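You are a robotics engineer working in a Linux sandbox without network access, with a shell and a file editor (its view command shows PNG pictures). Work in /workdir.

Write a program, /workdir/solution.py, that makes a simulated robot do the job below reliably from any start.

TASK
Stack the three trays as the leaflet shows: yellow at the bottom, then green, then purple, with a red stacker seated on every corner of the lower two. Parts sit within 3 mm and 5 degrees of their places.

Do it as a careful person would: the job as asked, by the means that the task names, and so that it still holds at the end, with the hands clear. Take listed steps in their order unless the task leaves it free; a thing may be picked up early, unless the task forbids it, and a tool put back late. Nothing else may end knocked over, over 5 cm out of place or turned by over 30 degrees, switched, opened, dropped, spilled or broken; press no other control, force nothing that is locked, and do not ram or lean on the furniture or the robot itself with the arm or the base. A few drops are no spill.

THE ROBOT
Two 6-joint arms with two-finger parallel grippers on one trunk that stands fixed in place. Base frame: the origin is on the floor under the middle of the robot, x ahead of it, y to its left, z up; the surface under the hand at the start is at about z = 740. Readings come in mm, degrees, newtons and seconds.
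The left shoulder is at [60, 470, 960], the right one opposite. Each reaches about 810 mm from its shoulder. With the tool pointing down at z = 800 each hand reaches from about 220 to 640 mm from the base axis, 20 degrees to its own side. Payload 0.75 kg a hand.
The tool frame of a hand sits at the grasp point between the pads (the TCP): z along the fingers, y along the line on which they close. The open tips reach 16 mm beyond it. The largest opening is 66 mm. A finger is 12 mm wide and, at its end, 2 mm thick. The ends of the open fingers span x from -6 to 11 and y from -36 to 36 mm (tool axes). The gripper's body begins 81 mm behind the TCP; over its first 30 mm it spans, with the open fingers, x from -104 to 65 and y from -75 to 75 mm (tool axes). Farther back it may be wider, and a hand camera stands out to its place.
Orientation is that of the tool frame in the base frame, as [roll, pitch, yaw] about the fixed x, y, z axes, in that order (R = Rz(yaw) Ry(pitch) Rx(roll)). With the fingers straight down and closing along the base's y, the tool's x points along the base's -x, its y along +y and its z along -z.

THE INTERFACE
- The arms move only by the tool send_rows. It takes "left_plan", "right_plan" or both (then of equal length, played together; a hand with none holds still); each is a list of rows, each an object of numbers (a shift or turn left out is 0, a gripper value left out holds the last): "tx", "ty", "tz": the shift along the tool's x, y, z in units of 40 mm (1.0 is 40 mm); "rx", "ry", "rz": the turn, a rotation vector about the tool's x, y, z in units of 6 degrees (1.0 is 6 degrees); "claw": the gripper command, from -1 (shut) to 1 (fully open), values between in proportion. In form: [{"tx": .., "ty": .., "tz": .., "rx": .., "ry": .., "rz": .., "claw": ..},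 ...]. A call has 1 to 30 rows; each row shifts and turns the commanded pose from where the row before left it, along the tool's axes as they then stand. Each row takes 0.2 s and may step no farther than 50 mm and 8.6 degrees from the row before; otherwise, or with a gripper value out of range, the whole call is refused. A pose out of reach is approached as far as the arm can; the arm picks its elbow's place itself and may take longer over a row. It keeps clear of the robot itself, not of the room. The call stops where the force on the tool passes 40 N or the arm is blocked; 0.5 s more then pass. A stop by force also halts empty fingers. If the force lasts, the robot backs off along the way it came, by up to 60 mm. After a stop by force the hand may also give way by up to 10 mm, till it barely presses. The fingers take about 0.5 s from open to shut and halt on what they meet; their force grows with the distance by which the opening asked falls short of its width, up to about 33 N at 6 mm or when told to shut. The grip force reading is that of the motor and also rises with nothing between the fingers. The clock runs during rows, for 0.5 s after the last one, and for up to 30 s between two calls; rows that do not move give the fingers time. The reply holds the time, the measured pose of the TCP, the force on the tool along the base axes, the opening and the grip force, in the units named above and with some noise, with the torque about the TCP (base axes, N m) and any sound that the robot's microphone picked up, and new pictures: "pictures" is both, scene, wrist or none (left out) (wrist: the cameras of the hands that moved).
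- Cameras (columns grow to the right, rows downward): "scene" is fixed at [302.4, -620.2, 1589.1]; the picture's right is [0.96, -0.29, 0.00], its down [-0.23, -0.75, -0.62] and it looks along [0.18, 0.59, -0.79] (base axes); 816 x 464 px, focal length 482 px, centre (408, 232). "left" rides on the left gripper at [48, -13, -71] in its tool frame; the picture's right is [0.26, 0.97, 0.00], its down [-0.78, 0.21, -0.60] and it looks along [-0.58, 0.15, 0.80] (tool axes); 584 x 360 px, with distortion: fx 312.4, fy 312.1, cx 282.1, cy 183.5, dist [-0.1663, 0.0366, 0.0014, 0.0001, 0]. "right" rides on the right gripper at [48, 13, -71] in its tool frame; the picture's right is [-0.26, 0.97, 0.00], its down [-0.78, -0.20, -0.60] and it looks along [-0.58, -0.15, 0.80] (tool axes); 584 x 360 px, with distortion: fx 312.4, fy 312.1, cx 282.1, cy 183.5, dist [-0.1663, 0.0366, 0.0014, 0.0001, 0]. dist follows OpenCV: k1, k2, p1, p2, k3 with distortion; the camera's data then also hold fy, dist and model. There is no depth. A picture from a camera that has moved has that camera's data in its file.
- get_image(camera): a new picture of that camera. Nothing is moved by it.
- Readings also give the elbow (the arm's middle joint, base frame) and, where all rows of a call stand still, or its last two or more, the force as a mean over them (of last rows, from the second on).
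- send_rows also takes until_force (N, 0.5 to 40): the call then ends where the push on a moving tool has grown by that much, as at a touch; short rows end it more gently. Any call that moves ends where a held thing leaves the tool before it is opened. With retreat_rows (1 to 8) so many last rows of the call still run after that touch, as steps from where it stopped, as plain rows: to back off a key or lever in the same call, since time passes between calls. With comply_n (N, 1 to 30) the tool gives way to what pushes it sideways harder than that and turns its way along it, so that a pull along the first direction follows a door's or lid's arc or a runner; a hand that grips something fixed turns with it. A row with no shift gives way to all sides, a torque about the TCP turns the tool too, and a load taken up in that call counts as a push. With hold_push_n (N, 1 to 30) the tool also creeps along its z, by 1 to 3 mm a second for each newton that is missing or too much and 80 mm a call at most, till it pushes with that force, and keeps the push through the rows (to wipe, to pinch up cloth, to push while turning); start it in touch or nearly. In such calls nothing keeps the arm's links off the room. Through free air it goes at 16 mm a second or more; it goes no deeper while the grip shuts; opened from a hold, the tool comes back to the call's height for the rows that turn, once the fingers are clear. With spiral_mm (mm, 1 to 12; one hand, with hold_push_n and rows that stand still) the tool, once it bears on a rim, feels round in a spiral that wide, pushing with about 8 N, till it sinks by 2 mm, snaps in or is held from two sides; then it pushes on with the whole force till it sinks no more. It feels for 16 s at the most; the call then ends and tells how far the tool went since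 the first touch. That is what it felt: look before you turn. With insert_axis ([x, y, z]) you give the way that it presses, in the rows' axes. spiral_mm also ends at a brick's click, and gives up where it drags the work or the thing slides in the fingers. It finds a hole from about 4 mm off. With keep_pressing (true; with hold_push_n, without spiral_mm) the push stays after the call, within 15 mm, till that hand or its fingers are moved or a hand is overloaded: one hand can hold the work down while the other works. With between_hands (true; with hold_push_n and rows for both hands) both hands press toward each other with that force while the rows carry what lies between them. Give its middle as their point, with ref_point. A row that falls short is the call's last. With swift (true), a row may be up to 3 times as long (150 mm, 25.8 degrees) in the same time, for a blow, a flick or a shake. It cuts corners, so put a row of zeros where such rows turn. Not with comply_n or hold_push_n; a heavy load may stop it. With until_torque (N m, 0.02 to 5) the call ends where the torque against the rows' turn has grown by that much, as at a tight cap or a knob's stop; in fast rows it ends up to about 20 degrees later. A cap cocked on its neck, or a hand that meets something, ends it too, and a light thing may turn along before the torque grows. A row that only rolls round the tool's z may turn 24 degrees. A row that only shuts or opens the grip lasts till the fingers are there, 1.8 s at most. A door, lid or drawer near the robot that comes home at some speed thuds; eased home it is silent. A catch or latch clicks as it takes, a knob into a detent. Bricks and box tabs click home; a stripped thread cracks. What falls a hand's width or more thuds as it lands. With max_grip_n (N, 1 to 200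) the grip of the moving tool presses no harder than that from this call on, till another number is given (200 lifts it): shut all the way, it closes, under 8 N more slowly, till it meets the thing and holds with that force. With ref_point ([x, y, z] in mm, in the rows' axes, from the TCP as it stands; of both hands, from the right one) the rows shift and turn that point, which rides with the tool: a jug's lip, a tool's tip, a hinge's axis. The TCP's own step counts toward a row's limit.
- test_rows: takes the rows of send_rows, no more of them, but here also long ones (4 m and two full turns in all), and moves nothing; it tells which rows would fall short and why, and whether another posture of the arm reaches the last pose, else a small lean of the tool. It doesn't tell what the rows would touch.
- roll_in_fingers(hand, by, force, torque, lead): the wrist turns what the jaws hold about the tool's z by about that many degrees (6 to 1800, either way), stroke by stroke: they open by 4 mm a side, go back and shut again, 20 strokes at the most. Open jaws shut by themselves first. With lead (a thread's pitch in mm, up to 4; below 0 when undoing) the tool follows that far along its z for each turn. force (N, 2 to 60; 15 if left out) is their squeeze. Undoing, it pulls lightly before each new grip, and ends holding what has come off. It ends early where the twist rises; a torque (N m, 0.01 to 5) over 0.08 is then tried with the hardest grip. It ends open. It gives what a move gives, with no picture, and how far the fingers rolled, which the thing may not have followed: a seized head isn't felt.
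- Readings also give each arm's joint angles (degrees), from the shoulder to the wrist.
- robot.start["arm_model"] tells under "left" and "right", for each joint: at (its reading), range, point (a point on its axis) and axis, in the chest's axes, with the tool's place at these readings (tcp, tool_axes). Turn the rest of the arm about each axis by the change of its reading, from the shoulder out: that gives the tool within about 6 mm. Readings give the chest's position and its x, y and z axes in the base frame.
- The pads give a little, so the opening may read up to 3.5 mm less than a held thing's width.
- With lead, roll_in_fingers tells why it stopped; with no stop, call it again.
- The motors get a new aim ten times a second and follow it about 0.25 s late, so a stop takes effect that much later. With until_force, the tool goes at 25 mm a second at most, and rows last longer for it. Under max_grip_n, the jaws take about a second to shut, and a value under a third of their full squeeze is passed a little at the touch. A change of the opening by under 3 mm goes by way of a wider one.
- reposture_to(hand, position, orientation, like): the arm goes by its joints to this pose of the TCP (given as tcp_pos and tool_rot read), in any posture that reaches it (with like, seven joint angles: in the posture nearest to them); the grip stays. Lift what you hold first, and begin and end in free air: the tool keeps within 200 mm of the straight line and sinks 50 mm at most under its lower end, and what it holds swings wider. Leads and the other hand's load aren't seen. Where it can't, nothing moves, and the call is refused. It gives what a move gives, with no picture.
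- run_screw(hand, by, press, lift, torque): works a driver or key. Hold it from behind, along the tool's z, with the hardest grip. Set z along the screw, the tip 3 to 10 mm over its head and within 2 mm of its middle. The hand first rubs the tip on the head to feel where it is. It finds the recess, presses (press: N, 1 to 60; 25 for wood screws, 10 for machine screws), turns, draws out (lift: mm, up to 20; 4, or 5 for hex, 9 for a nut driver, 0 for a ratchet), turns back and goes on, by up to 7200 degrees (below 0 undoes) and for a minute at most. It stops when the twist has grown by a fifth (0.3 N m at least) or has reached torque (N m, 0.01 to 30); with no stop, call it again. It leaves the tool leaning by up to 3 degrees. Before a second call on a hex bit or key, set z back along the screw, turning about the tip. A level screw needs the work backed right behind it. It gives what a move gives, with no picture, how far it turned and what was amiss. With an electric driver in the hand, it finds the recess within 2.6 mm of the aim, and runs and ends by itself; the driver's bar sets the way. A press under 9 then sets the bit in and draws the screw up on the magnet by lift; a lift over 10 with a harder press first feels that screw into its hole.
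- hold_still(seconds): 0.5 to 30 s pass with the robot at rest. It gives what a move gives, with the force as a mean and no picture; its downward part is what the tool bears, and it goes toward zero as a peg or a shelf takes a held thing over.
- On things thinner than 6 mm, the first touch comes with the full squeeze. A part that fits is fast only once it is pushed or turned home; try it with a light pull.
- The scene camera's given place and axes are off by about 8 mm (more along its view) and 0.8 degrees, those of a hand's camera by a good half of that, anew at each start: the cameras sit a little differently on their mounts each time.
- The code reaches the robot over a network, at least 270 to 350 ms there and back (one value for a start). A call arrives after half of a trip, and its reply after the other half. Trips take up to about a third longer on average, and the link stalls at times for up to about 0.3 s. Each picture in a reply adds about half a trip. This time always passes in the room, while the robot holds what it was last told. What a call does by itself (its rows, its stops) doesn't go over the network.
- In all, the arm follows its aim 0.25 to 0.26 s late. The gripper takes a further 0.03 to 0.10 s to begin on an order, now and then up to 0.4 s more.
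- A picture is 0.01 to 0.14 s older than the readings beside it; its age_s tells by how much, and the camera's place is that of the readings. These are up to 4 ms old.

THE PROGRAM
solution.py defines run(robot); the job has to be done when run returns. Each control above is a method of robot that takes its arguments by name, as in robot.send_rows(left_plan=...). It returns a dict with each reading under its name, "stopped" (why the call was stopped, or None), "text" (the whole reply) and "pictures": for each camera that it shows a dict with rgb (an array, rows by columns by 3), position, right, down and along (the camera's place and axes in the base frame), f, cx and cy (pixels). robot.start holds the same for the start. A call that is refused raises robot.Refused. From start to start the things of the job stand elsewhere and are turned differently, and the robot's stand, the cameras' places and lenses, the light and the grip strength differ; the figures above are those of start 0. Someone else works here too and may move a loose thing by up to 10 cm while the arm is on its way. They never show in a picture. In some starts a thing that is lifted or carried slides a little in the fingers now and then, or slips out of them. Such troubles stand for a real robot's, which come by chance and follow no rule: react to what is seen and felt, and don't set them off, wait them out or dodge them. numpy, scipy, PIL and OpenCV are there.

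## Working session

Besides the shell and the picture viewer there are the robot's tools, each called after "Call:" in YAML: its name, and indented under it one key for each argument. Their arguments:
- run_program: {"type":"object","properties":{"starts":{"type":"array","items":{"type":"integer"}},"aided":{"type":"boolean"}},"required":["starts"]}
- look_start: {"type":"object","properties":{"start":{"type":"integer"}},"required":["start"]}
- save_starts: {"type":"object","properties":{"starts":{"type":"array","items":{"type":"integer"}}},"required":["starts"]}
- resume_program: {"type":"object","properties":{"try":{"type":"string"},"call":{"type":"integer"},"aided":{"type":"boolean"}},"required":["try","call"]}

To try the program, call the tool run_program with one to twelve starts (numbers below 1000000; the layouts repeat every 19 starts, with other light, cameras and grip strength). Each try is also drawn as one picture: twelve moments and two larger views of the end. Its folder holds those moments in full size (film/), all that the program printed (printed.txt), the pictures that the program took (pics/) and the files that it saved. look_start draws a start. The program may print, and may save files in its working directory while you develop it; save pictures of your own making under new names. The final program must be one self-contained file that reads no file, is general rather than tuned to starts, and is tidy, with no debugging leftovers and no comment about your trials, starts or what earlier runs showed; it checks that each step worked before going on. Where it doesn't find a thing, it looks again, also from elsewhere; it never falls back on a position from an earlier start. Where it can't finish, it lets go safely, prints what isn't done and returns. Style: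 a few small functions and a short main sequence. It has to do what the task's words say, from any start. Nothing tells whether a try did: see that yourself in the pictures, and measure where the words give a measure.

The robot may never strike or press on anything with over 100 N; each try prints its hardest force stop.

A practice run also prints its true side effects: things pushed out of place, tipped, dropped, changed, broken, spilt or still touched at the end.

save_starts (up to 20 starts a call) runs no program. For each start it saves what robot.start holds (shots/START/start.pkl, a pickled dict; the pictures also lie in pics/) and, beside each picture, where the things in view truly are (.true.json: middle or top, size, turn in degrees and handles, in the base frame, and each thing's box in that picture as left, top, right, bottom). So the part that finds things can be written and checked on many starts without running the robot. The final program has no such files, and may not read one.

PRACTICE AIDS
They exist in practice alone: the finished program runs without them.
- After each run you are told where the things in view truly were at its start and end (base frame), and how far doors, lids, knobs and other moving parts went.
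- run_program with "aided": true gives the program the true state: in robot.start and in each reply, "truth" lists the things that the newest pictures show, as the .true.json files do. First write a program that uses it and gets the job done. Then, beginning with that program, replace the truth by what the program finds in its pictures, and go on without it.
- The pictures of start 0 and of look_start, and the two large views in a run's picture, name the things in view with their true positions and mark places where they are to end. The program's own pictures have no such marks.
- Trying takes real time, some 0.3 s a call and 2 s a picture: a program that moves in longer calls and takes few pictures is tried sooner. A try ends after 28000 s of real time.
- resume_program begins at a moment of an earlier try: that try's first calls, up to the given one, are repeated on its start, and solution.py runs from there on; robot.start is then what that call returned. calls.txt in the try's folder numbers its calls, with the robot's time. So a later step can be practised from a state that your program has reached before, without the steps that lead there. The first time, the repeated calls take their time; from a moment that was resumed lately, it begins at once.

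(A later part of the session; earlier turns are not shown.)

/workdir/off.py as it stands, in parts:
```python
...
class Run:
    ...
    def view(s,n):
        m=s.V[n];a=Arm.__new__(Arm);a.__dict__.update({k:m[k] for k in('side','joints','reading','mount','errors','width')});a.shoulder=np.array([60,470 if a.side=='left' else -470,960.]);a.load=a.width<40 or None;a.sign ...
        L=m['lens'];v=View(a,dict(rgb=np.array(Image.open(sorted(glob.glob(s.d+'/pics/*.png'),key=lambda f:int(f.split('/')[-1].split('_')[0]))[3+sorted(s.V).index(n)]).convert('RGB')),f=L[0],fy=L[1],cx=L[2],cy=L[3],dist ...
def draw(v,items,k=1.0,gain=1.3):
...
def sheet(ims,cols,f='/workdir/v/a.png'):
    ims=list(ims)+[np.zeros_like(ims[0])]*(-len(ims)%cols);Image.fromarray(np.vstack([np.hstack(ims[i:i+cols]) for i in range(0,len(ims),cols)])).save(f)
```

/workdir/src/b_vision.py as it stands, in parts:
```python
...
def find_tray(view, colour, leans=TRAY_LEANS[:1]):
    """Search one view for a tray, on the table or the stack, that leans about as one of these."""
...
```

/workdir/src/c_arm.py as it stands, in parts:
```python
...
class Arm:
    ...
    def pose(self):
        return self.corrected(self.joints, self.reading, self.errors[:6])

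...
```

Call:
run_program:
  starts: [25,30,33,34,35,38,44,49,53,54]
  aided: true

```text
start 25: the program ran to its end; ended at 724 s after 378 calls; force stops 0; side effects: none; picture: runs/024_start25/film.png
truly, at the start (base frame, mm): egg tray middle [501.0, -82.0, 755.0], turned 15.0 degrees; pea soup tray middle [554.0, 250.0, 765.0], turned -91.0 degrees; berry puree tray middle [362.0, 217.0, 765.0], turned 78.0 degrees; corner stacker middle [300.0, -304.0, 757.0], turned -13.0 degrees; corner stacker middle [400.0, -336.0, 776.0], turned 3.0 degrees; corner stacker middle [415.0, -495.0, 761.0], turned -179.0 degrees; corner stacker middle [469.0, -280.0, 776.0], turned -61.0 degrees; corner stacker middle [473.0, -353.0, 776.0], turned 113.0 degrees; corner stacker middle [625.0, -235.0, 757.0], turned -134.0 degrees; corner stacker middle [544.0, -328.0, 776.0], turned 3.0 degrees; corner stacker middle [616.0, -395.0, 769.0], turned 56.0 degrees; green mat middle [511.0, -45.0, 742.0], turned -86.0 degrees; stacker board middle [472.0, -331.0, 747.0], turned -87.0 degrees; tray board middle [466.0, 252.0, 747.0], turned -91.0 degrees
truly, at the end (base frame, mm): egg tray middle [501.0, -45.0, 755.0], turned -86.0 degrees; pea soup tray middle [500.0, -45.0, 799.0], turned -86.0 degrees; berry puree tray middle [499.0, -44.0, 843.0], turned -86.0 degrees; corner stacker middle [430.0, 58.0, 821.0], turned -86.0 degrees; corner stacker middle [446.0, -157.0, 777.0], turned 4.0 degrees; corner stacker middle [554.0, 67.0, 821.0], turned -176.0 degrees; corner stacker middle [445.0, -156.0, 821.0], turned 4.0 degrees; corner stacker middle [556.0, 67.0, 777.0], turned -176.0 degrees; stacker board middle [472.0, -331.0, 747.0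], turned -87.0 degrees; tray board middle [466.0, 252.0, 747.0], turned -91.0 degrees; green mat middle [511.0, -45.0, 742.0], turned -86.0 degrees
The trays are stacked.
t 723.6 calls 378

start 30: the program ran to its end; ended at 953 s after 502 calls; force stops 0; side effects: none; picture: runs/024_start30/film.png
truly, at the start (base frame, mm): egg tray middle [568.0, -58.0, 755.0], turned -163.0 degrees; pea soup tray middle [607.0, 281.0, 765.0], turned -88.0 degrees; berry puree tray middle [431.0, 276.0, 765.0], turned -88.0 degrees; corner stacker middle [409.0, -235.0, 757.0], turned -73.0 degrees; corner stacker middle [393.0, -357.0, 761.0], turned -151.0 degrees; corner stacker middle [506.0, -401.0, 776.0], turned -172.0 degrees; corner stacker middle [571.0, -255.0, 776.0], turned 128.0 degrees; corner stacker middle [549.0, -491.0, 761.0], turned -99.0 degrees; corner stacker middle [664.0, -209.0, 776.0], turned -109.0 degrees; corner stacker middle [605.0, -354.0, 776.0], turned -75.0 degrees; corner stacker middle [682.0, -368.0, 776.0], turned 19.0 degrees; stacker board middle [566.0, -312.0, 747.0], turned -86.0 degrees; green mat middle [586.0, -35.0, 742.0], turned -90.0 degrees
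truly, at the end (base frame, mm): egg tray middle [535.0, -18.0, 755.0], turned -89.0 degrees; pea soup tray middle [534.0, -19.0, 799.0], turned -89.0 degrees; berry puree tray middle [533.0, -18.0, 843.0], turned -89.0 degrees; corner stacker middle [472.0, -127.0, 821.0], turned 1.0 degrees; corner stacker middle [597.0, -126.0, 821.0], turned 91.0 degrees; corner stacker middle [598.0, -125.0, 777.0], turned 91.0 degrees; corner stacker middle [596.0, 90.0, 777.0], turned -179.0 degrees; corner stacker middle [470.0, 88.0, 821.0], turned -89.0 degrees; corner stacker middle [473.0, -126.0, 777.0], turned 1.0 degrees; corner stacker middle [471.0, 89.0, 777.0], turned -89.0 degrees; tray board middle [519.0, 279.0, 747.0], turned -88.0 degrees; stacker board middle [566.0, -312.0, 747.0], turned -86.0 degrees; green mat middle [586.0, -35.0, 742.0], turned -90.0 degrees
Setback: stopped in row 13 (right hand): the held thing left the tool; the commanded pose is now the measured one
Setback: the stacker is not where it should be
The trays are stacked.
t 952.6 calls 502

start 33: the program ran to its end; ended at 4247 s after 1924 calls; force stops 0; side effects: none; picture: runs/024_start33/film.png
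truly, at the start (base frame, mm): egg tray middle [559.0, -19.0, 755.0], turned -92.0 degrees; pea soup tray middle [563.0, 278.0, 765.0], turned -96.0 degrees; berry puree tray middle [388.0, 297.0, 765.0], turned -96.0 degrees; corner stacker middle [369.0, -151.0, 757.0], turned -54.0 degrees; corner stacker middle [376.0, -305.0, 776.0], turned 23.0 degrees; corner stacker middle [432.0, -408.0, 776.0], turned -54.0 degrees; corner stacker middle [491.0, -234.0, 776.0], turned 180.0 degrees; corner stacker middle [482.0, -462.0, 757.0], turned 114.0 degrees; corner stacker middle [655.0, -191.0, 757.0], turned 117.0 degrees; corner stacker middle [650.0, -258.0, 757.0], turned -60.0 degrees; corner stacker middle [646.0, -373.0, 761.0], turned -34.0 degrees; stacker board middle [491.0, -306.0, 747.0], turned -90.0 degrees; green mat middle [559.0, -19.0, 742.0], turned -92.0 degrees; tray board middle [475.0, 287.0, 747.0], turned -96.0 degrees
truly, at the end (base frame, mm): egg tray middle [559.0, -19.0, 755.0], turned -92.0 degrees; pea soup tray middle [563.0, 278.0, 765.0], turned -96.0 degrees; berry puree tray middle [388.0, 297.0, 765.0], turned -96.0 degrees; corner stacker middle [376.0, -305.0, 776.0], turned 23.0 degrees; corner stacker middle [432.0, -408.0, 776.0], turned -54.0 degrees; corner stacker middle [491.0, -234.0, 776.0], turned 180.0 degrees; corner stacker middle [482.0, -462.0, 757.0], turned 114.0 degrees; corner stacker middle [655.0, -191.0, 757.0], turned 117.0 degrees; corner stacker middle [650.0, -258.0, 757.0], turned -60.0 degrees; corner stacker middle [646.0, -373.0, 761.0], turned -34.0 degrees; stacker board middle [491.0, -306.0, 747.0], turned -90.0 degrees; tray board middle [475.0, 287.0, 747.0], turned -96.0 degrees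; green mat middle [559.0, -19.0, 742.0], turned -92.0 degrees
e yellow tray do not agree
Setback: the views of the yellow tray do not agree
Setback: the views of the yellow tray do not agree
Setback: the views of the yellow tray do not agree
Setback: the views of the yellow tray do not agree
Setback: the views of the yellow tray do not agree
Setback: the views of the yellow tray do not agree
Setback: the views of the yellow tray do not agree
Setback: the views of the yellow tray do not agree
Setback: the views of the yellow tray do not agree
Setback: the views of the yellow tray do not agree
Setback: the views of the yellow tray do not agree
Setback: the views of the yellow tray do not agree
Setback: the views of the yellow tray do not agree
Setback: the views of the yellow tray do not agree
Setback: the views of the yellow tray do not agree
Setback: the views of the yellow tray do not agree
Setback: the views of the yellow tray do not agree
Setback: the views of the yellow tray do not agree
Setback: the views of the yellow tray do not agree
Setback: the views of the yellow tray do not agree
Setback: the views of the yellow tray do not agree
Setback: the views of the yellow tray do not agree
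Setback: the views of the yellow tray do not agree
Setback: the views of the yellow tray do not agree
Setback: the views of the yellow tray do not agree
Setback: the views of the yellow tray do not agree
Setback: the views of the yellow tray do not agree
Setback: the views of the yellow tray do not agree
Setback: the views of the yellow tray do not agree
Setback: the views of the yellow tray do not agree
Setback: the views of the yellow tray do not agree
Setback: the views of the yellow tray do not agree
Setback: the views of the yellow tray do not agree
Setback: the views of the yellow tray do not agree
Setback: the views of the yellow tray do not agree
Setback: the views of the yellow tray do not agree
Setback: the views of the yellow tray do not agree
Setback: the views of the yellow tray do not agree
Setback: the views of the yellow tray do not agree
Setback: the views of the yellow tray do not agree
Setback: the views of the yellow tray do not agree
Setback: the views of the yellow tray do not agree
Setback: the views of the yellow tray do not agree
Setback: the views of the yellow tray do not agree
Setback: the views of the yellow tray do not agree
Setback: the views of the yellow tray do not agree
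Not in place: 4 stackers on the yellow tray, the green tray, 4 stackers on the green tray, the purple tray
t 4246.6 calls 1924

start 34: the program ran to its end; ended at 1072 s after 575 calls; force stops 0; side effects: none; picture: runs/024_start34/film.png
truly, at the start (base frame, mm): egg tray middle [552.0, -38.0, 755.0], turned -87.0 degrees; pea soup tray middle [561.0, 244.0, 765.0], turned -93.0 degrees; berry puree tray middle [396.0, 283.0, 765.0], turned -96.0 degrees; corner stacker middle [378.0, -315.0, 776.0], turned -74.0 degrees; corner stacker middle [349.0, -452.0, 757.0], turned -60.0 degrees; corner stacker middle [379.0, -495.0, 767.0], turned 142.0 degrees; corner stacker middle [448.0, -198.0, 757.0], turned -29.0 degrees; corner stacker middle [470.0, -509.0, 757.0], turned 152.0 degrees; corner stacker middle [643.0, -338.0, 757.0], turned 109.0 degrees; corner stacker middle [554.0, -366.0, 776.0], turned 46.0 degrees; corner stacker middle [677.0, -472.0, 757.0], turned -132.0 degrees; stacker board middle [491.0, -353.0, 747.0], turned -82.0 degrees; green mat middle [552.0, -38.0, 742.0], turned -87.0 degrees; tray board middle [483.0, 274.0, 747.0], turned -96.0 degrees
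truly, at the end (base frame, mm): egg tray middle [506.0, -20.0, 755.0], turned -89.0 degrees; pea soup tray middle [505.0, -21.0, 799.0], turned -89.0 degrees; berry puree tray middle [504.0, -20.0, 843.0], turned -89.0 degrees; corner stacker middle [571.0, -126.0, 777.0], turned 91.0 degrees; corner stacker middle [570.0, -126.0, 821.0], turned 92.0 degrees; corner stacker middle [446.0, -130.0, 777.0], turned 1.0 degrees; corner stacker middle [440.0, 86.0, 821.0], turned -89.0 degrees; corner stacker middle [445.0, -129.0, 821.0], turned 1.0 degrees; corner stacker middle [564.0, 89.0, 821.0], turned -179.0 degrees; corner stacker middle [566.0, 89.0, 777.0], turned -179.0 degrees; corner stacker middle [441.0, 86.0, 777.0], turned -89.0 degrees; tray board middle [483.0, 274.0, 747.0], turned -96.0 degrees; stacker board middle [491.0, -353.0, 747.0], turned -82.0 degrees; green mat middle [552.0, -38.0, 742.0], turned -87.0 degrees
Setback: the stacker is not where it should be
Setback: the green tray is not held fast
Setback: the stacker does not go onto the rim
The trays are stacked.
t 1071.7 calls 575

start 35: the program ran to its end; ended at 1010 s after 516 calls; force stops 0; side effects: none; picture: runs/024_start35/film.png
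truly, at the start (base frame, mm): egg tray middle [550.0, 15.0, 755.0], turned -89.0 degrees; pea soup tray middle [612.0, 302.0, 765.0], turned -92.0 degrees; berry puree tray middle [436.0, 307.0, 765.0], turned -92.0 degrees; corner stacker middle [397.0, -109.0, 761.0], turned 51.0 degrees; corner stacker middle [478.0, -243.0, 776.0], turned 159.0 degrees; corner stacker middle [384.0, -356.0, 757.0], turned -74.0 degrees; corner stacker middle [578.0, -195.0, 776.0], turned -9.0 degrees; corner stacker middle [550.0, -340.0, 776.0], turned -49.0 degrees; corner stacker middle [678.0, -147.0, 757.0], turned -51.0 degrees; corner stacker middle [663.0, -273.0, 776.0], turned 22.0 degrees; corner stacker middle [624.0, -372.0, 776.0], turned -98.0 degrees; green mat middle [550.0, 15.0, 742.0], turned -89.0 degrees; tray board middle [524.0, 305.0, 747.0], turned -92.0 degrees; stacker board middle [563.0, -291.0, 747.0], turned -98.0 degrees
truly, at the end (base frame, mm): egg tray middle [510.0, 5.0, 755.0], turned -89.0 degrees; pea soup tray middle [509.0, 6.0, 799.0], turned -89.0 degrees; berry puree tray middle [509.0, 7.0, 843.0], turned -89.0 degrees; corner stacker middle [449.0, -103.0, 777.0], turned 1.0 degrees; corner stacker middle [448.0, -102.0, 821.0], turned 1.0 degrees; corner stacker middle [573.0, -100.0, 821.0], turned 91.0 degrees; corner stacker middle [571.0, 114.0, 777.0], turned -179.0 degrees; corner stacker middle [445.0, 113.0, 821.0], turned -89.0 degrees; corner stacker middle [570.0, 115.0, 821.0], turned -179.0 degrees; corner stacker middle [446.0, 112.0, 777.0], turned -89.0 degrees; tray board middle [524.0, 305.0, 747.0], turned -92.0 degrees; stacker board middle [563.0, -291.0, 747.0], turned -98.0 degrees; green mat middle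 [550.0, 15.0, 742.0], turned -89.0 degrees
Setback: stopped in row 7 (left hand): the held thing left the tool; the commanded pose is now the measured one
Setback: the purple tray is not held fast
The trays are stacked.
t 1010.0 calls 516

start 38: the program ran to its end; ended at 4909 s after 2403 calls; force stops 0; side effects: none; picture: runs/024_start38/film.png
truly, at the start (base frame, mm): egg tray middle [539.0, -68.0, 755.0], turned -166.0 degrees; pea soup tray middle [614.0, 280.0, 765.0], turned -99.0 degrees; berry puree tray middle [440.0, 308.0, 765.0], turned -99.0 degrees; corner stacker middle [356.0, -290.0, 761.0], turned -38.0 degrees; corner stacker middle [518.0, -349.0, 776.0], turned 131.0 degrees; corner stacker middle [460.0, -403.0, 776.0], turned 78.0 degrees; corner stacker middle [538.0, -280.0, 776.0], turned -163.0 degrees; corner stacker middle [581.0, -418.0, 776.0], turned 107.0 degrees; corner stacker middle [607.0, -259.0, 776.0], turned -73.0 degrees; corner stacker middle [648.0, -307.0, 776.0], turned -49.0 degrees; corner stacker middle [668.0, -386.0, 776.0], turned -119.0 degrees; green mat middle [568.0, -24.0, 742.0], turned -92.0 degrees; stacker board middle [560.0, -349.0, 747.0], turned -73.0 degrees; tray board middle [527.0, 294.0, 747.0], turned -99.0 degrees
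truly, at the end (base frame, mm): egg tray middle [539.0, -68.0, 755.0], turned -166.0 degrees; pea soup tray middle [614.0, 280.0, 765.0], turned -99.0 degrees; berry puree tray middle [440.0, 308.0, 765.0], turned -99.0 degrees; corner stacker middle [356.0, -290.0, 761.0], turned -38.0 degrees; corner stacker middle [518.0, -349.0, 776.0], turned 131.0 degrees; corner stacker middle [460.0, -403.0, 776.0], turned 78.0 degrees; corner stacker middle [538.0, -280.0, 776.0], turned -163.0 degrees; corner stacker middle [581.0, -418.0, 776.0], turned 107.0 degrees; corner stacker middle [607.0, -259.0, 776.0], turned -73.0 degrees; corner stacker middle [648.0, -307.0, 776.0], turned -49.0 degrees; corner stacker middle [668.0, -386.0, 776.0], turned -119.0 degrees; tray board middle [527.0, 294.0, 747.0], turned -99.0 degrees; stacker board middle [560.0, -349.0, 747.0], turned -73.0 degrees; green mat middle [568.0, -24.0, 742.0], turned -92.0 degrees
e yellow tray do not agree
Setback: the views of the yellow tray do not agree
Setback: the views of the yellow tray do not agree
Setback: the views of the yellow tray do not agree
Setback: the views of the yellow tray do not agree
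Setback: the views of the yellow tray do not agree
Setback: the views of the yellow tray do not agree
Setback: the views of the yellow tray do not agree
Setback: the views of the yellow tray do not agree
Setback: the views of the yellow tray do not agree
Setback: the views of the yellow tray do not agree
Setback: the views of the yellow tray do not agree
Setback: the views of the yellow tray do not agree
Setback: the views of the yellow tray do not agree
Setback: the views of the yellow tray do not agree
Setback: the views of the yellow tray do not agree
Setback: the views of the yellow tray do not agree
Setback: the views of the yellow tray do not agree
Setback: the views of the yellow tray do not agree
Setback: the views of the yellow tray do not agree
Setback: the views of the yellow tray do not agree
Setback: the views of the yellow tray do not agree
Setback: the views of the yellow tray do not agree
Setback: the views of the yellow tray do not agree
Setback: the views of the yellow tray do not agree
Setback: the views of the yellow tray do not agree
Setback: the views of the yellow tray do not agree
Setback: the views of the yellow tray do not agree
Setback: the views of the yellow tray do not agree
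Setback: the views of the yellow tray do not agree
Setback: the views of the yellow tray do not agree
Setback: the views of the yellow tray do not agree
Setback: the views of the yellow tray do not agree
Setback: the views of the yellow tray do not agree
Setback: the views of the yellow tray do not agree
Setback: the views of the yellow tray do not agree
Setback: the views of the yellow tray do not agree
Setback: the views of the yellow tray do not agree
Setback: the views of the yellow tray do not agree
Setback: the views of the yellow tray do not agree
Setback: the views of the yellow tray do not agree
Setback: the views of the yellow tray do not agree
Setback: the views of the yellow tray do not agree
Setback: the views of the yellow tray do not agree
Setback: the views of the yellow tray do not agree
Setback: the views of the yellow tray do not agree
Setback: the views of the yellow tray do not agree
Not in place: 4 stackers on the yellow tray, the green tray, 4 stackers on the green tray, the purple tray
t 4908.8 calls 2403

start 44: the program ran to its end; ended at 754 s after 407 calls; force stops 0; side effects: none; picture: runs/024_start44/film.png
truly, at the start (base frame, mm): egg tray middle [501.0, -82.0, 755.0], turned 15.0 degrees; pea soup tray middle [554.0, 250.0, 765.0], turned -91.0 degrees; berry puree tray middle [362.0, 217.0, 765.0], turned 78.0 degrees; corner stacker middle [300.0, -304.0, 757.0], turned -13.0 degrees; corner stacker middle [400.0, -336.0, 776.0], turned 3.0 degrees; corner stacker middle [415.0, -495.0, 761.0], turned -179.0 degrees; corner stacker middle [469.0, -280.0, 776.0], turned -61.0 degrees; corner stacker middle [473.0, -353.0, 776.0], turned 113.0 degrees; corner stacker middle [625.0, -235.0, 757.0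], turned -134.0 degrees; corner stacker middle [544.0, -328.0, 776.0], turned 3.0 degrees; corner stacker middle [616.0, -395.0, 769.0], turned 56.0 degrees; green mat middle [511.0, -45.0, 742.0], turned -86.0 degrees; tray board middle [466.0, 252.0, 747.0], turned -91.0 degrees; stacker board middle [472.0, -331.0, 747.0], turned -87.0 degrees
truly, at the end (base frame, mm): egg tray middle [501.0, -43.0, 755.0], turned -86.0 degrees; pea soup tray middle [500.0, -42.0, 799.0], turned -86.0 degrees; berry puree tray middle [500.0, -42.0, 843.0], turned -86.0 degrees; corner stacker middle [431.0, 61.0, 821.0], turned -86.0 degrees; corner stacker middle [555.0, 69.0, 777.0], turned -176.0 degrees; corner stacker middle [431.0, 60.0, 777.0], turned -86.0 degrees; corner stacker middle [445.0, -154.0, 821.0], turned 4.0 degrees; corner stacker middle [446.0, -154.0, 777.0], turned 4.0 degrees; corner stacker middle [555.0, 70.0, 821.0], turned -176.0 degrees; stacker board middle [472.0, -331.0, 747.0], turned -87.0 degrees; tray board middle [466.0, 252.0, 747.0], turned -91.0 degrees; green mat middle [511.0, -44.0, 742.0], turned -86.0 degrees
Setback: the stacker is not where it should be
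The trays are stacked.
t 753.6 calls 407

start 49: the program ran to its end; ended at 816 s after 417 calls; force stops 0; side effects: none; picture: runs/024_start49/film.png
truly, at the start (base frame, mm): egg tray middle [568.0, -58.0, 755.0], turned -163.0 degrees; pea soup tray middle [607.0, 282.0, 765.0], turned -88.0 degrees; berry puree tray middle [431.0, 277.0, 765.0], turned -88.0 degrees; corner stacker middle [409.0, -235.0, 757.0], turned -73.0 degrees; corner stacker middle [393.0, -356.0, 761.0], turned -151.0 degrees; corner stacker middle [507.0, -401.0, 776.0], turned -172.0 degrees; corner stacker middle [571.0, -255.0, 776.0], turned 128.0 degrees; corner stacker middle [549.0, -491.0, 761.0], turned -99.0 degrees; corner stacker middle [664.0, -208.0, 776.0], turned -109.0 degrees; corner stacker middle [605.0, -354.0, 776.0], turned -75.0 degrees; corner stacker middle [682.0, -368.0, 776.0], turned 19.0 degrees; stacker board middle [566.0, -311.0, 747.0], turned -86.0 degrees; green mat middle [586.0, -35.0, 742.0], turned -90.0 degrees; tray board middle [519.0, 279.0, 747.0], turned -88.0 degrees
truly, at the end (base frame, mm): egg tray middle [535.0, -10.0, 755.0], turned -90.0 degrees; pea soup tray middle [534.0, -10.0, 799.0], turned -90.0 degrees; berry puree tray middle [533.0, -9.0, 843.0], turned 90.0 degrees; corner stacker middle [471.0, -116.0, 821.0], turned 0.0 degrees; corner stacker middle [596.0, -117.0, 821.0], turned 90.0 degrees; corner stacker middle [597.0, -118.0, 777.0], turned 89.0 degrees; corner stacker middle [599.0, 97.0, 777.0], turned 180.0 degrees; corner stacker middle [598.0, 98.0, 821.0], turned 180.0 degrees; corner stacker middle [473.0, 99.0, 821.0], turned -90.0 degrees; corner stacker middle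 [472.0, -117.0, 777.0], turned 0.0 degrees; corner stacker middle [474.0, 98.0, 777.0], turned -90.0 degrees; tray board middle [519.0, 279.0, 747.0], turned -88.0 degrees; stacker board middle [566.0, -311.0, 747.0], turned -86.0 degrees; green mat middle [586.0, -34.0, 742.0], turned -90.0 degrees
The trays are stacked.
t 816.1 calls 417

start 53: the program ran to its end; ended at 810 s after 431 calls; force stops 0; side effects: none; picture: runs/024_start53/film.png
truly, at the start (base frame, mm): egg tray middle [552.0, -38.0, 755.0], turned -87.0 degrees; pea soup tray middle [561.0, 244.0, 765.0], turned -93.0 degrees; berry puree tray middle [396.0, 283.0, 765.0], turned -96.0 degrees; corner stacker middle [378.0, -315.0, 776.0], turned -74.0 degrees; corner stacker middle [349.0, -452.0, 757.0], turned -60.0 degrees; corner stacker middle [379.0, -495.0, 767.0], turned 142.0 degrees; corner stacker middle [448.0, -198.0, 757.0], turned -29.0 degrees; corner stacker middle [470.0, -509.0, 757.0], turned 152.0 degrees; corner stacker middle [643.0, -338.0, 757.0], turned 109.0 degrees; corner stacker middle [554.0, -366.0, 776.0], turned 46.0 degrees; corner stacker middle [677.0, -472.0, 757.0], turned -132.0 degrees; stacker board middle [491.0, -353.0, 747.0], turned -82.0 degrees; green mat middle [552.0, -38.0, 742.0], turned -87.0 degrees; tray board middle [483.0, 274.0, 747.0], turned -96.0 degrees
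truly, at the end (base frame, mm): egg tray middle [502.0, -21.0, 755.0], turned -89.0 degrees; pea soup tray middle [501.0, -20.0, 799.0], turned -89.0 degrees; berry puree tray middle [500.0, -20.0, 843.0], turned -89.0 degrees; corner stacker middle [567.0, -127.0, 777.0], turned 91.0 degrees; corner stacker middle [566.0, -126.0, 821.0], turned 91.0 degrees; corner stacker middle [442.0, -130.0, 777.0], turned 1.0 degrees; corner stacker middle [436.0, 86.0, 821.0], turned -89.0 degrees; corner stacker middle [441.0, -129.0, 821.0], turned 1.0 degrees; corner stacker middle [561.0, 89.0, 821.0], turned -179.0 degrees; corner stacker middle [562.0, 88.0, 777.0], turned -179.0 degrees; corner stacker middle [437.0, 85.0, 777.0], turned -89.0 degrees; tray board middle [483.0, 274.0, 747.0], turned -96.0 degrees; stacker board middle [491.0, -353.0, 747.0], turned -82.0 degrees; green mat middle [552.0, -38.0, 742.0], turned -87.0 degrees
Setback: the stacker is not where it should be
The trays are stacked.
t 810.1 calls 431

start 54: the program ran to its end; ended at 4301 s after 1983 calls; force stops 0; side effects: none; picture: runs/024_start54/film.png
truly, at the start (base frame, mm): egg tray middle [550.0, 15.0, 755.0], turned -89.0 degrees; pea soup tray middle [612.0, 302.0, 765.0], turned -92.0 degrees; berry puree tray middle [436.0, 307.0, 765.0], turned -92.0 degrees; corner stacker middle [397.0, -109.0, 761.0], turned 51.0 degrees; corner stacker middle [478.0, -243.0, 776.0], turned 159.0 degrees; corner stacker middle [384.0, -356.0, 757.0], turned -74.0 degrees; corner stacker middle [578.0, -195.0, 776.0], turned -9.0 degrees; corner stacker middle [550.0, -340.0, 776.0], turned -49.0 degrees; corner stacker middle [678.0, -147.0, 757.0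], turned -51.0 degrees; corner stacker middle [663.0, -273.0, 776.0], turned 22.0 degrees; corner stacker middle [624.0, -372.0, 776.0], turned -98.0 degrees; stacker board middle [563.0, -291.0, 747.0], turned -98.0 degrees; green mat middle [550.0, 15.0, 742.0], turned -89.0 degrees
truly, at the end (base frame, mm): egg tray middle [550.0, 15.0, 755.0], turned -89.0 degrees; pea soup tray middle [612.0, 302.0, 765.0], turned -92.0 degrees; berry puree tray middle [436.0, 307.0, 765.0], turned -92.0 degrees; corner stacker middle [397.0, -109.0, 761.0], turned 51.0 degrees; corner stacker middle [478.0, -243.0, 776.0], turned 159.0 degrees; corner stacker middle [384.0, -356.0, 757.0], turned -74.0 degrees; corner stacker middle [578.0, -195.0, 776.0], turned -9.0 degrees; corner stacker middle [550.0, -340.0, 776.0], turned -49.0 degrees; corner stacker middle [678.0, -147.0, 757.0], turned -51.0 degrees; corner stacker middle [663.0, -273.0, 776.0], turned 22.0 degrees; corner stacker middle [624.0, -372.0, 776.0], turned -98.0 degrees; tray board middle [524.0, 305.0, 747.0], turned -92.0 degrees; stacker board middle [563.0, -291.0, 747.0], turned -98.0 degrees; green mat middle [550.0, 15.0, 742.0], turned -89.0 degrees
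Setback: the mat is nowhere to be seen
Setback: the mat is nowhere to be seen
Setback: the mat is nowhere to be seen
Setback: the mat is nowhere to be seen
Setback: the mat is nowhere to be seen
Setback: the mat is nowhere to be seen
Setback: the mat is nowhere to be seen
Setback: the mat is nowhere to be seen
Setback: the mat is nowhere to be seen
Setback: the mat is nowhere to be seen
Setback: the mat is nowhere to be seen
Setback: the mat is nowhere to be seen
Setback: the mat is nowhere to be seen
Setback: the mat is nowhere to be seen
Setback: the mat is nowhere to be seen
Setback: the mat is nowhere to be seen
Setback: the mat is nowhere to be seen
Setback: the mat is nowhere to be seen
Setback: the mat is nowhere to be seen
Setback: the mat is nowhere to be seen
Setback: the mat is nowhere to be seen
Setback: the mat is nowhere to be seen
Setback: the mat is nowhere to be seen
Setback: the mat is nowhere to be seen
Setback: the mat is nowhere to be seen
Setback: the mat is nowhere to be seen
Setback: the mat is nowhere to be seen
Setback: the mat is nowhere to be seen
Setback: the mat is nowhere to be seen
Setback: the mat is nowhere to be seen
Setback: the mat is nowhere to be seen
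Setback: the mat is nowhere to be seen
Setback: the mat is nowhere to be seen
Setback: the mat is nowhere to be seen
Setback: the mat is nowhere to be seen
Setback: the mat is nowhere to be seen
Setback: the mat is nowhere to be seen
Setback: the mat is nowhere to be seen
Setback: the mat is nowhere to be seen
Setback: the mat is nowhere to be seen
Setback: the mat is nowhere to be seen
Setback: the mat is nowhere to be seen
Setback: the mat is nowhere to be seen
Setback: the mat is nowhere to be seen
Setback: the mat is nowhere to be seen
Setback: the mat is nowhere to be seen
Setback: the mat is nowhere to be seen
Setback: the mat is nowhere to be seen
Setback: the mat is nowhere to be seen
Setback: the mat is nowhere to be seen
Setback: the mat is nowhere to be seen
Setback: the mat is nowhere to be seen
Setback: the mat is nowhere to be seen
Setback: the mat is nowhere to be seen
Setback: the mat is nowhere to be seen
Setback: the mat is nowhere to be seen
Setback: the mat is nowhere to be seen
Setback: the mat is nowhere to be seen
Setback: the mat is nowhere to be seen
Setback: the mat is nowhere to be seen
Not in place: 4 stackers on the yellow tray, the green tray, 4 stackers on the green tray, the purple tray
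t 4300.4 calls 1983
```

```bash
cd /workdir; for s in 33 38 54; do grep calibrate runs/024_start$s/trace.txt | head -2 | sed 's/  */ /g'; done; du -sh runs; df -h /workdir | tail -1; cat > t21.py <<'X'
exec(open('/workdir/off.py').read())
ims=[]
COL=dict(yellow=(255,255,0),green=(0,255,0),purple=(255,0,255),red=(255,0,0),mat=(0,128,255),black=(60,60,60))
def mk(v):
    im=np.zeros_like(v.rgb)
    for c in COL: im[v.mask[c]]=COL[c]
    return im
for s in (33,38,54):
    R=Run(f'024_start{s}');ns=sorted(R.V)[:14]
    for n in ns:
        v=R.view(n);f=find_tray(v,'yellow');print(s,n,v.arm.side,v.mask['yellow'].sum(),v.mask['mat'].sum(),f and (f.pose[:3,3],f.sides,round(f.support,2)))
    for n in (ns[1],ns[9]): v=R.view(n);ims+=[draw(v,[],gain=1),mk(v)]
sheet([cv2.resize(i,None,fx=.75,fy=.75) for i in ims],4)
X
python3 t21.py
```

```text
 29 63.4 calibrate [1.4 1.4 1.7 0.6 1.2 1.3 1.3 1.4] [ 0.2 -0. 0.4 1.7 -0.2 0.4 1. 3.2 1.8 -0.2 0.2 0.1] [ 0.8 -0.1 -0.1 0.4 -2.3 2.3 -0.1 -0.3 -2.6 -0.1 -0. 0. ]
 61 134.0 calibrate [1.3 0.7 1.7 1.2 1.4 1.3 0.2] [ 0.4 0.1 0.3 1.6 -0.2 0.6 1.2 3.3 1.4 -0.2 0.2 0.2] [ 0.5 -0.2 -0.5 0.8 -2.1 1.5 0.7 -0.1 0.2 -0. -0. 0. ]
 38 79.3 calibrate [0.9 1.1 0.7 0.9 0.7 0.8] [0. 0. 0. 0. 0. 0. 0. 0. 0. 0. 0. 0.] [-0. -0.2 0.2 0.8 -0.2 0.6 4.9 -0.1 0.4 -0.1 0.1 0.1]
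 78 160.2 calibrate [0.9 1.3 0.8 1.6 0.6 0.9] [0. 0. 0. 0. 0. 0. 0. 0. 0. 0. 0. 0.] [-0.1 -0.1 0.1 0.8 -0.2 0.6 4.9 0.3 -0.3 -0.1 0.1 0.1]
 31 65.9 calibrate [1.1 1.7 1.4 1.2 1. 0.3 1.7 1.2 1.7 0.8 1. 0.8] [-0.3 -0.3 0.3 0.1 0. -3.6 4.3 -1.6 -1. 0. 0.1 0. ] [-0.5 0.2 -0.6 1. 2.2 -0. 0.2 3.1 6.5 -0.2 -0. -0. ]
 64 137.1 calibrate [0.9 2.1 1.4 1.1 1.4 0.8 1.5 1.5 1.3 0.9 0.9 0.8] [-0.3 -0.2 0.2 0.1 0.1 -3.6 4.6 -1.6 -1. 0. 0.1 -0. ] [-0.5 0.3 -0.8 1. 2.4 0. 0.2 3.7 6.6 -0.2 -0. -0. ]
2.9G	runs
/dev/vda        252G  4.4G   77G   6% /
33 4 left 24392 3990 (array([555.51, -27.39, 769.26]), 4, np.float64(0.99))
33 6 left 31049 5693 (array([559.38, -17.93, 768.37]), 4, np.float64(0.89))
33 8 left 46678 5123 (array([553.94, -18.42, 767.01]), 4, np.float64(0.86))
33 10 left 26551 5074 (array([552.96, -13.39, 759.44]), 4, np.float64(0.98))
33 12 left 43425 4989 (array([552.13, -17.72, 762.7 ]), 4, np.float64(0.96))
33 14 left 30373 3943 (array([556.63, -25.25, 770.57]), 4, np.float64(1.0))
33 16 left 44405 5380 (array([556.76, -25.23, 769.11]), 3, np.float64(1.0))
33 19 right 14776 6170 None
33 21 right 26545 6963 None
33 23 right 22934 4811 (array([566.19, -33.28, 755.59]), 4, np.float64(0.99))
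33 25 right 30195 12459 (array([565.43, -29.31, 759.43]), 4, np.float64(1.0))
33 27 right 20570 4989 None
33 29 right 21197 4980 None
33 36 left 21955 3821 (array([563.25, -11.1 , 764.46]), 4, np.float64(0.85))
38 5 left 8616 21933 None
38 7 left 7591 12717 None
38 9 left 9250 21286 None
38 12 right 20665 7300 (array([534.16, -68.16, 761.51]), 4, np.float64(0.99))
38 15 left 8893 12790 None
38 17 left 14835 32537 None
38 19 left 8551 14796 None
38 21 left 14508 25810 None
38 23 left 11033 12821 None
38 25 left 17495 18290 None
38 28 right 28818 9339 (array([544.12, -67.81, 764.62]), 4, np.float64(1.0))
38 30 right 37046 13821 (array([542.26, -71.43, 760.22]), 4, np.float64(0.98))
38 32 right 24774 7302 (array([545.07, -68.01, 768.87]), 4, np.float64(1.0))
38 34 right 44494 6733 (array([542.  , -71.42, 767.75]), 3, np.float64(0.98))
54 5 left 24102 91 (array([563.39,  15.43, 766.6 ]), 4, np.float64(1.0))
54 8 left 29702 330 (array([542.87,  20.8 , 760.27]), 4, np.float64(0.97))
54 10 left 46027 370 (array([545.05,   8.87, 766.3 ]), 4, np.float64(0.83))
54 12 left 27803 280 (array([542.8 ,   9.88, 759.02]), 4, np.float64(0.99))
54 14 left 46876 287 (array([553.26,   7.13, 766.12]), 4, np.float64(0.99))
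54 16 left 28801 248 (array([560.87,  11.9 , 769.65]), 4, np.float64(1.0))
54 18 left 41146 300 (array([558.78,  14.97, 767.66]), 3, np.float64(1.0))
54 21 right 29891 449 (array([559.07,  10.1 , 767.42]), 4, np.float64(0.99))
54 23 right 47284 1088 (array([549.63,  11.57, 768.07]), 4, np.float64(0.86))
54 25 right 28814 725 (array([545.6 ,  20.43, 772.48]), 4, np.float64(1.0))
54 27 right 51630 243 (array([545.21,  23.64, 770.44]), 4, np.float64(0.88))
54 29 right 31382 394 (array([552.09,  17.74, 773.37]), 4, np.float64(1.0))
54 31 right 47312 530 (array([552.88,  24.48, 773.8 ]), 3, np.float64(1.0))
54 38 left 24069 63 (array([547.95,  13.15, 766.01]), 4, np.float64(1.0))
```

View /workdir/v/a.png

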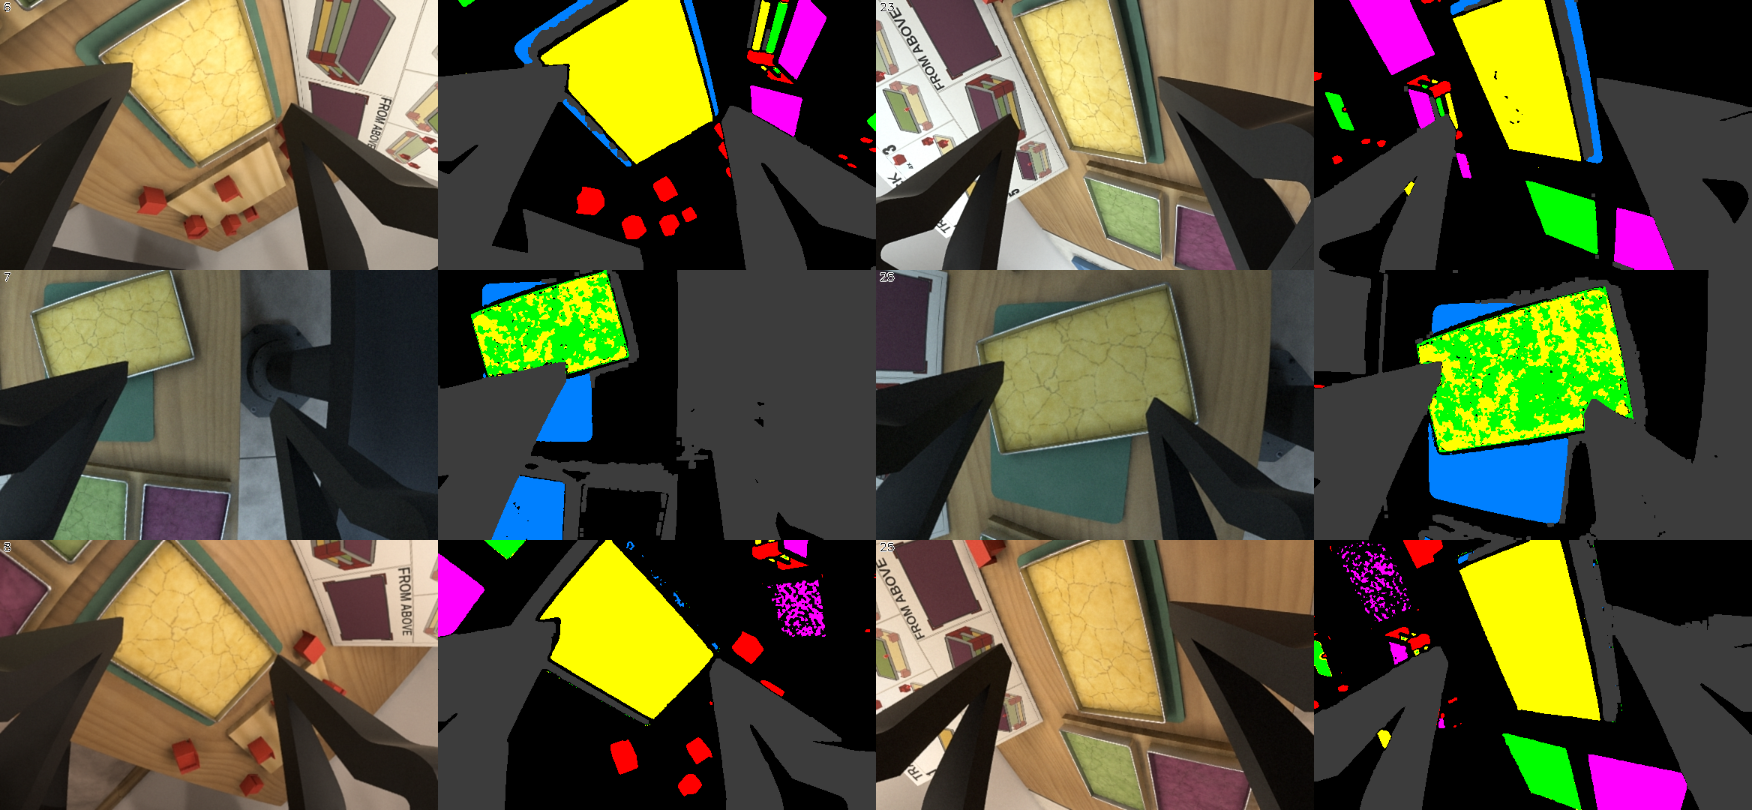

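Call:
save_starts:
  starts: [33,38,54,100,101,102,103,104,105,106,107,108,109,110,111,112,113,114,115,116]

```text
shots/33: start.pkl, pics/000_scene.true.json, pics/000_right.true.json, pics/000_left.true.json
shots/38: start.pkl, pics/000_scene.true.json, pics/000_right.true.json, pics/000_left.true.json
shots/54: start.pkl, pics/000_scene.true.json, pics/000_right.true.json, pics/000_left.true.json
shots/100: start.pkl, pics/000_scene.true.json, pics/000_right.true.json, pics/000_left.true.json
shots/101: start.pkl, pics/000_scene.true.json, pics/000_right.true.json, pics/000_left.true.json
shots/102: start.pkl, pics/000_scene.true.json, pics/000_right.true.json, pics/000_left.true.json
shots/103: start.pkl, pics/000_scene.true.json, pics/000_right.true.json, pics/000_left.true.json
shots/104: start.pkl, pics/000_scene.true.json, pics/000_right.true.json, pics/000_left.true.json
shots/105: start.pkl, pics/000_scene.true.json, pics/000_right.true.json, pics/000_left.true.json
shots/106: start.pkl, pics/000_scene.true.json, pics/000_right.true.json, pics/000_left.true.json
shots/107: start.pkl, pics/000_scene.true.json, pics/000_right.true.json, pics/000_left.true.json
shots/108: start.pkl, pics/000_scene.true.json, pics/000_right.true.json, pics/000_left.true.json
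shots/109: start.pkl, pics/000_scene.true.json, pics/000_right.true.json, pics/000_left.true.json
shots/110: start.pkl, pics/000_scene.true.json, pics/000_right.true.json, pics/000_left.true.json
shots/111: start.pkl, pics/000_scene.true.json, pics/000_right.true.json, pics/000_left.true.json
shots/112: start.pkl, pics/000_scene.true.json, pics/000_right.true.json, pics/000_left.true.json
shots/113: start.pkl, pics/000_scene.true.json, pics/000_right.true.json, pics/000_left.true.json
shots/114: start.pkl, pics/000_scene.true.json, pics/000_right.true.json, pics/000_left.true.json
shots/115: start.pkl, pics/000_scene.true.json, pics/000_right.true.json, pics/000_left.true.json
shots/116: start.pkl, pics/000_scene.true.json, pics/000_right.true.json, pics/000_left.true.json
```

```bash
cd /workdir; ls shots | tr '\n' ' '; ls shots/0/pics
```

```text
0 1 10 100 101 102 103 104 105 106 107 108 109 11 110 111 112 113 114 115 116 12 13 14 15 16 17 18 2 3 33 38 4 5 54 6 7 8 9 000_left.json
000_left.png
000_left.true.json
000_right.json
000_right.png
000_right.true.json
000_scene.json
000_scene.png
000_scene.true.json
```

Call:
save_starts:
  starts: [117,118,119,120,121,122,123,124,125,126,127,128,129,130,131,132,133,134,135,136]

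```text
shots/117: start.pkl, pics/000_scene.true.json, pics/000_right.true.json, pics/000_left.true.json
shots/118: start.pkl, pics/000_scene.true.json, pics/000_right.true.json, pics/000_left.true.json
shots/119: start.pkl, pics/000_scene.true.json, pics/000_right.true.json, pics/000_left.true.json
shots/120: start.pkl, pics/000_scene.true.json, pics/000_right.true.json, pics/000_left.true.json
shots/121: start.pkl, pics/000_scene.true.json, pics/000_right.true.json, pics/000_left.true.json
shots/122: start.pkl, pics/000_scene.true.json, pics/000_right.true.json, pics/000_left.true.json
shots/123: start.pkl, pics/000_scene.true.json, pics/000_right.true.json, pics/000_left.true.json
shots/124: start.pkl, pics/000_scene.true.json, pics/000_right.true.json, pics/000_left.true.json
shots/125: start.pkl, pics/000_scene.true.json, pics/000_right.true.json, pics/000_left.true.json
shots/126: start.pkl, pics/000_scene.true.json, pics/000_right.true.json, pics/000_left.true.json
shots/127: start.pkl, pics/000_scene.true.json, pics/000_right.true.json, pics/000_left.true.json
shots/128: start.pkl, pics/000_scene.true.json, pics/000_right.true.json, pics/000_left.true.json
shots/129: start.pkl, pics/000_scene.true.json, pics/000_right.true.json, pics/000_left.true.json
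shots/130: start.pkl, pics/000_scene.true.json, pics/000_right.true.json, pics/000_left.true.json
shots/131: start.pkl, pics/000_scene.true.json, pics/000_right.true.json, pics/000_left.true.json
shots/132: start.pkl, pics/000_scene.true.json, pics/000_right.true.json, pics/000_left.true.json
shots/133: start.pkl, pics/000_scene.true.json, pics/000_right.true.json, pics/000_left.true.json
shots/134: start.pkl, pics/000_scene.true.json, pics/000_right.true.json, pics/000_left.true.json
shots/135: start.pkl, pics/000_scene.true.json, pics/000_right.true.json, pics/000_left.true.json
shots/136: start.pkl, pics/000_scene.true.json, pics/000_right.true.json, pics/000_left.true.json
```

Call:
save_starts:
  starts: [137,138,139,140,141,142,143,144,145,146,147,148,149,150,151,152,153,154,155,156]

```text
shots/137: start.pkl, pics/000_scene.true.json, pics/000_right.true.json, pics/000_left.true.json
shots/138: start.pkl, pics/000_scene.true.json, pics/000_right.true.json, pics/000_left.true.json
shots/139: start.pkl, pics/000_scene.true.json, pics/000_right.true.json, pics/000_left.true.json
shots/140: start.pkl, pics/000_scene.true.json, pics/000_right.true.json, pics/000_left.true.json
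shots/141: start.pkl, pics/000_scene.true.json, pics/000_right.true.json, pics/000_left.true.json
shots/142: start.pkl, pics/000_scene.true.json, pics/000_right.true.json, pics/000_left.true.json
shots/143: start.pkl, pics/000_scene.true.json, pics/000_right.true.json, pics/000_left.true.json
shots/144: start.pkl, pics/000_scene.true.json, pics/000_right.true.json, pics/000_left.true.json
shots/145: start.pkl, pics/000_scene.true.json, pics/000_right.true.json, pics/000_left.true.json
shots/146: start.pkl, pics/000_scene.true.json, pics/000_right.true.json, pics/000_left.true.json
shots/147: start.pkl, pics/000_scene.true.json, pics/000_right.true.json, pics/000_left.true.json
shots/148: start.pkl, pics/000_scene.true.json, pics/000_right.true.json, pics/000_left.true.json
shots/149: start.pkl, pics/000_scene.true.json, pics/000_right.true.json, pics/000_left.true.json
shots/150: start.pkl, pics/000_scene.true.json, pics/000_right.true.json, pics/000_left.true.json
shots/151: start.pkl, pics/000_scene.true.json, pics/000_right.true.json, pics/000_left.true.json
shots/152: start.pkl, pics/000_scene.true.json, pics/000_right.true.json, pics/000_left.true.json
shots/153: start.pkl, pics/000_scene.true.json, pics/000_right.true.json, pics/000_left.true.json
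shots/154: start.pkl, pics/000_scene.true.json, pics/000_right.true.json, pics/000_left.true.json
shots/155: start.pkl, pics/000_scene.true.json, pics/000_right.true.json, pics/000_left.true.json
shots/156: start.pkl, pics/000_scene.true.json, pics/000_right.true.json, pics/000_left.true.json
```

Call:
save_starts:
  starts: [157,158,159,160,161,162,163,164,165,166,167,168,169,170,171,172,173,174,175,176]

```text
shots/157: start.pkl, pics/000_scene.true.json, pics/000_right.true.json, pics/000_left.true.json
shots/158: start.pkl, pics/000_scene.true.json, pics/000_right.true.json, pics/000_left.true.json
shots/159: start.pkl, pics/000_scene.true.json, pics/000_right.true.json, pics/000_left.true.json
shots/160: start.pkl, pics/000_scene.true.json, pics/000_right.true.json, pics/000_left.true.json
shots/161: start.pkl, pics/000_scene.true.json, pics/000_right.true.json, pics/000_left.true.json
shots/162: start.pkl, pics/000_scene.true.json, pics/000_right.true.json, pics/000_left.true.json
shots/163: start.pkl, pics/000_scene.true.json, pics/000_right.true.json, pics/000_left.true.json
shots/164: start.pkl, pics/000_scene.true.json, pics/000_right.true.json, pics/000_left.true.json
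shots/165: start.pkl, pics/000_scene.true.json, pics/000_right.true.json, pics/000_left.true.json
shots/166: start.pkl, pics/000_scene.true.json, pics/000_right.true.json, pics/000_left.true.json
shots/167: start.pkl, pics/000_scene.true.json, pics/000_right.true.json, pics/000_left.true.json
shots/168: start.pkl, pics/000_scene.true.json, pics/000_right.true.json, pics/000_left.true.json
shots/169: start.pkl, pics/000_scene.true.json, pics/000_right.true.json, pics/000_left.true.json
shots/170: start.pkl, pics/000_scene.true.json, pics/000_right.true.json, pics/000_left.true.json
shots/171: start.pkl, pics/000_scene.true.json, pics/000_right.true.json, pics/000_left.true.json
shots/172: start.pkl, pics/000_scene.true.json, pics/000_right.true.json, pics/000_left.true.json
shots/173: start.pkl, pics/000_scene.true.json, pics/000_right.true.json, pics/000_left.true.json
shots/174: start.pkl, pics/000_scene.true.json, pics/000_right.true.json, pics/000_left.true.json
shots/175: start.pkl, pics/000_scene.true.json, pics/000_right.true.json, pics/000_left.true.json
shots/176: start.pkl, pics/000_scene.true.json, pics/000_right.true.json, pics/000_left.true.json
```

```bash
cd /workdir && python3 - <<'X'
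import os,cv2,numpy as np
S=sorted(map(int,os.listdir('shots')));ims=[]
for s in S:
    im=np.vstack([cv2.resize(cv2.imread(f'shots/{s}/pics/000_{c}.png'),(110,68),interpolation=cv2.INTER_AREA) for c in('left','right')]+[np.zeros((3,110,3),'u1')])
    cv2.putText(im,str(s),(2,66),0,.4,(255,255,255),1);ims.append(im)
ims+=[0*im]*(-len(ims)%15);cv2.imwrite('v/a.png',np.vstack([np.hstack(ims[i:i+15]) for i in range(0,len(ims),15)]))
X
```

```text
(no output)
```

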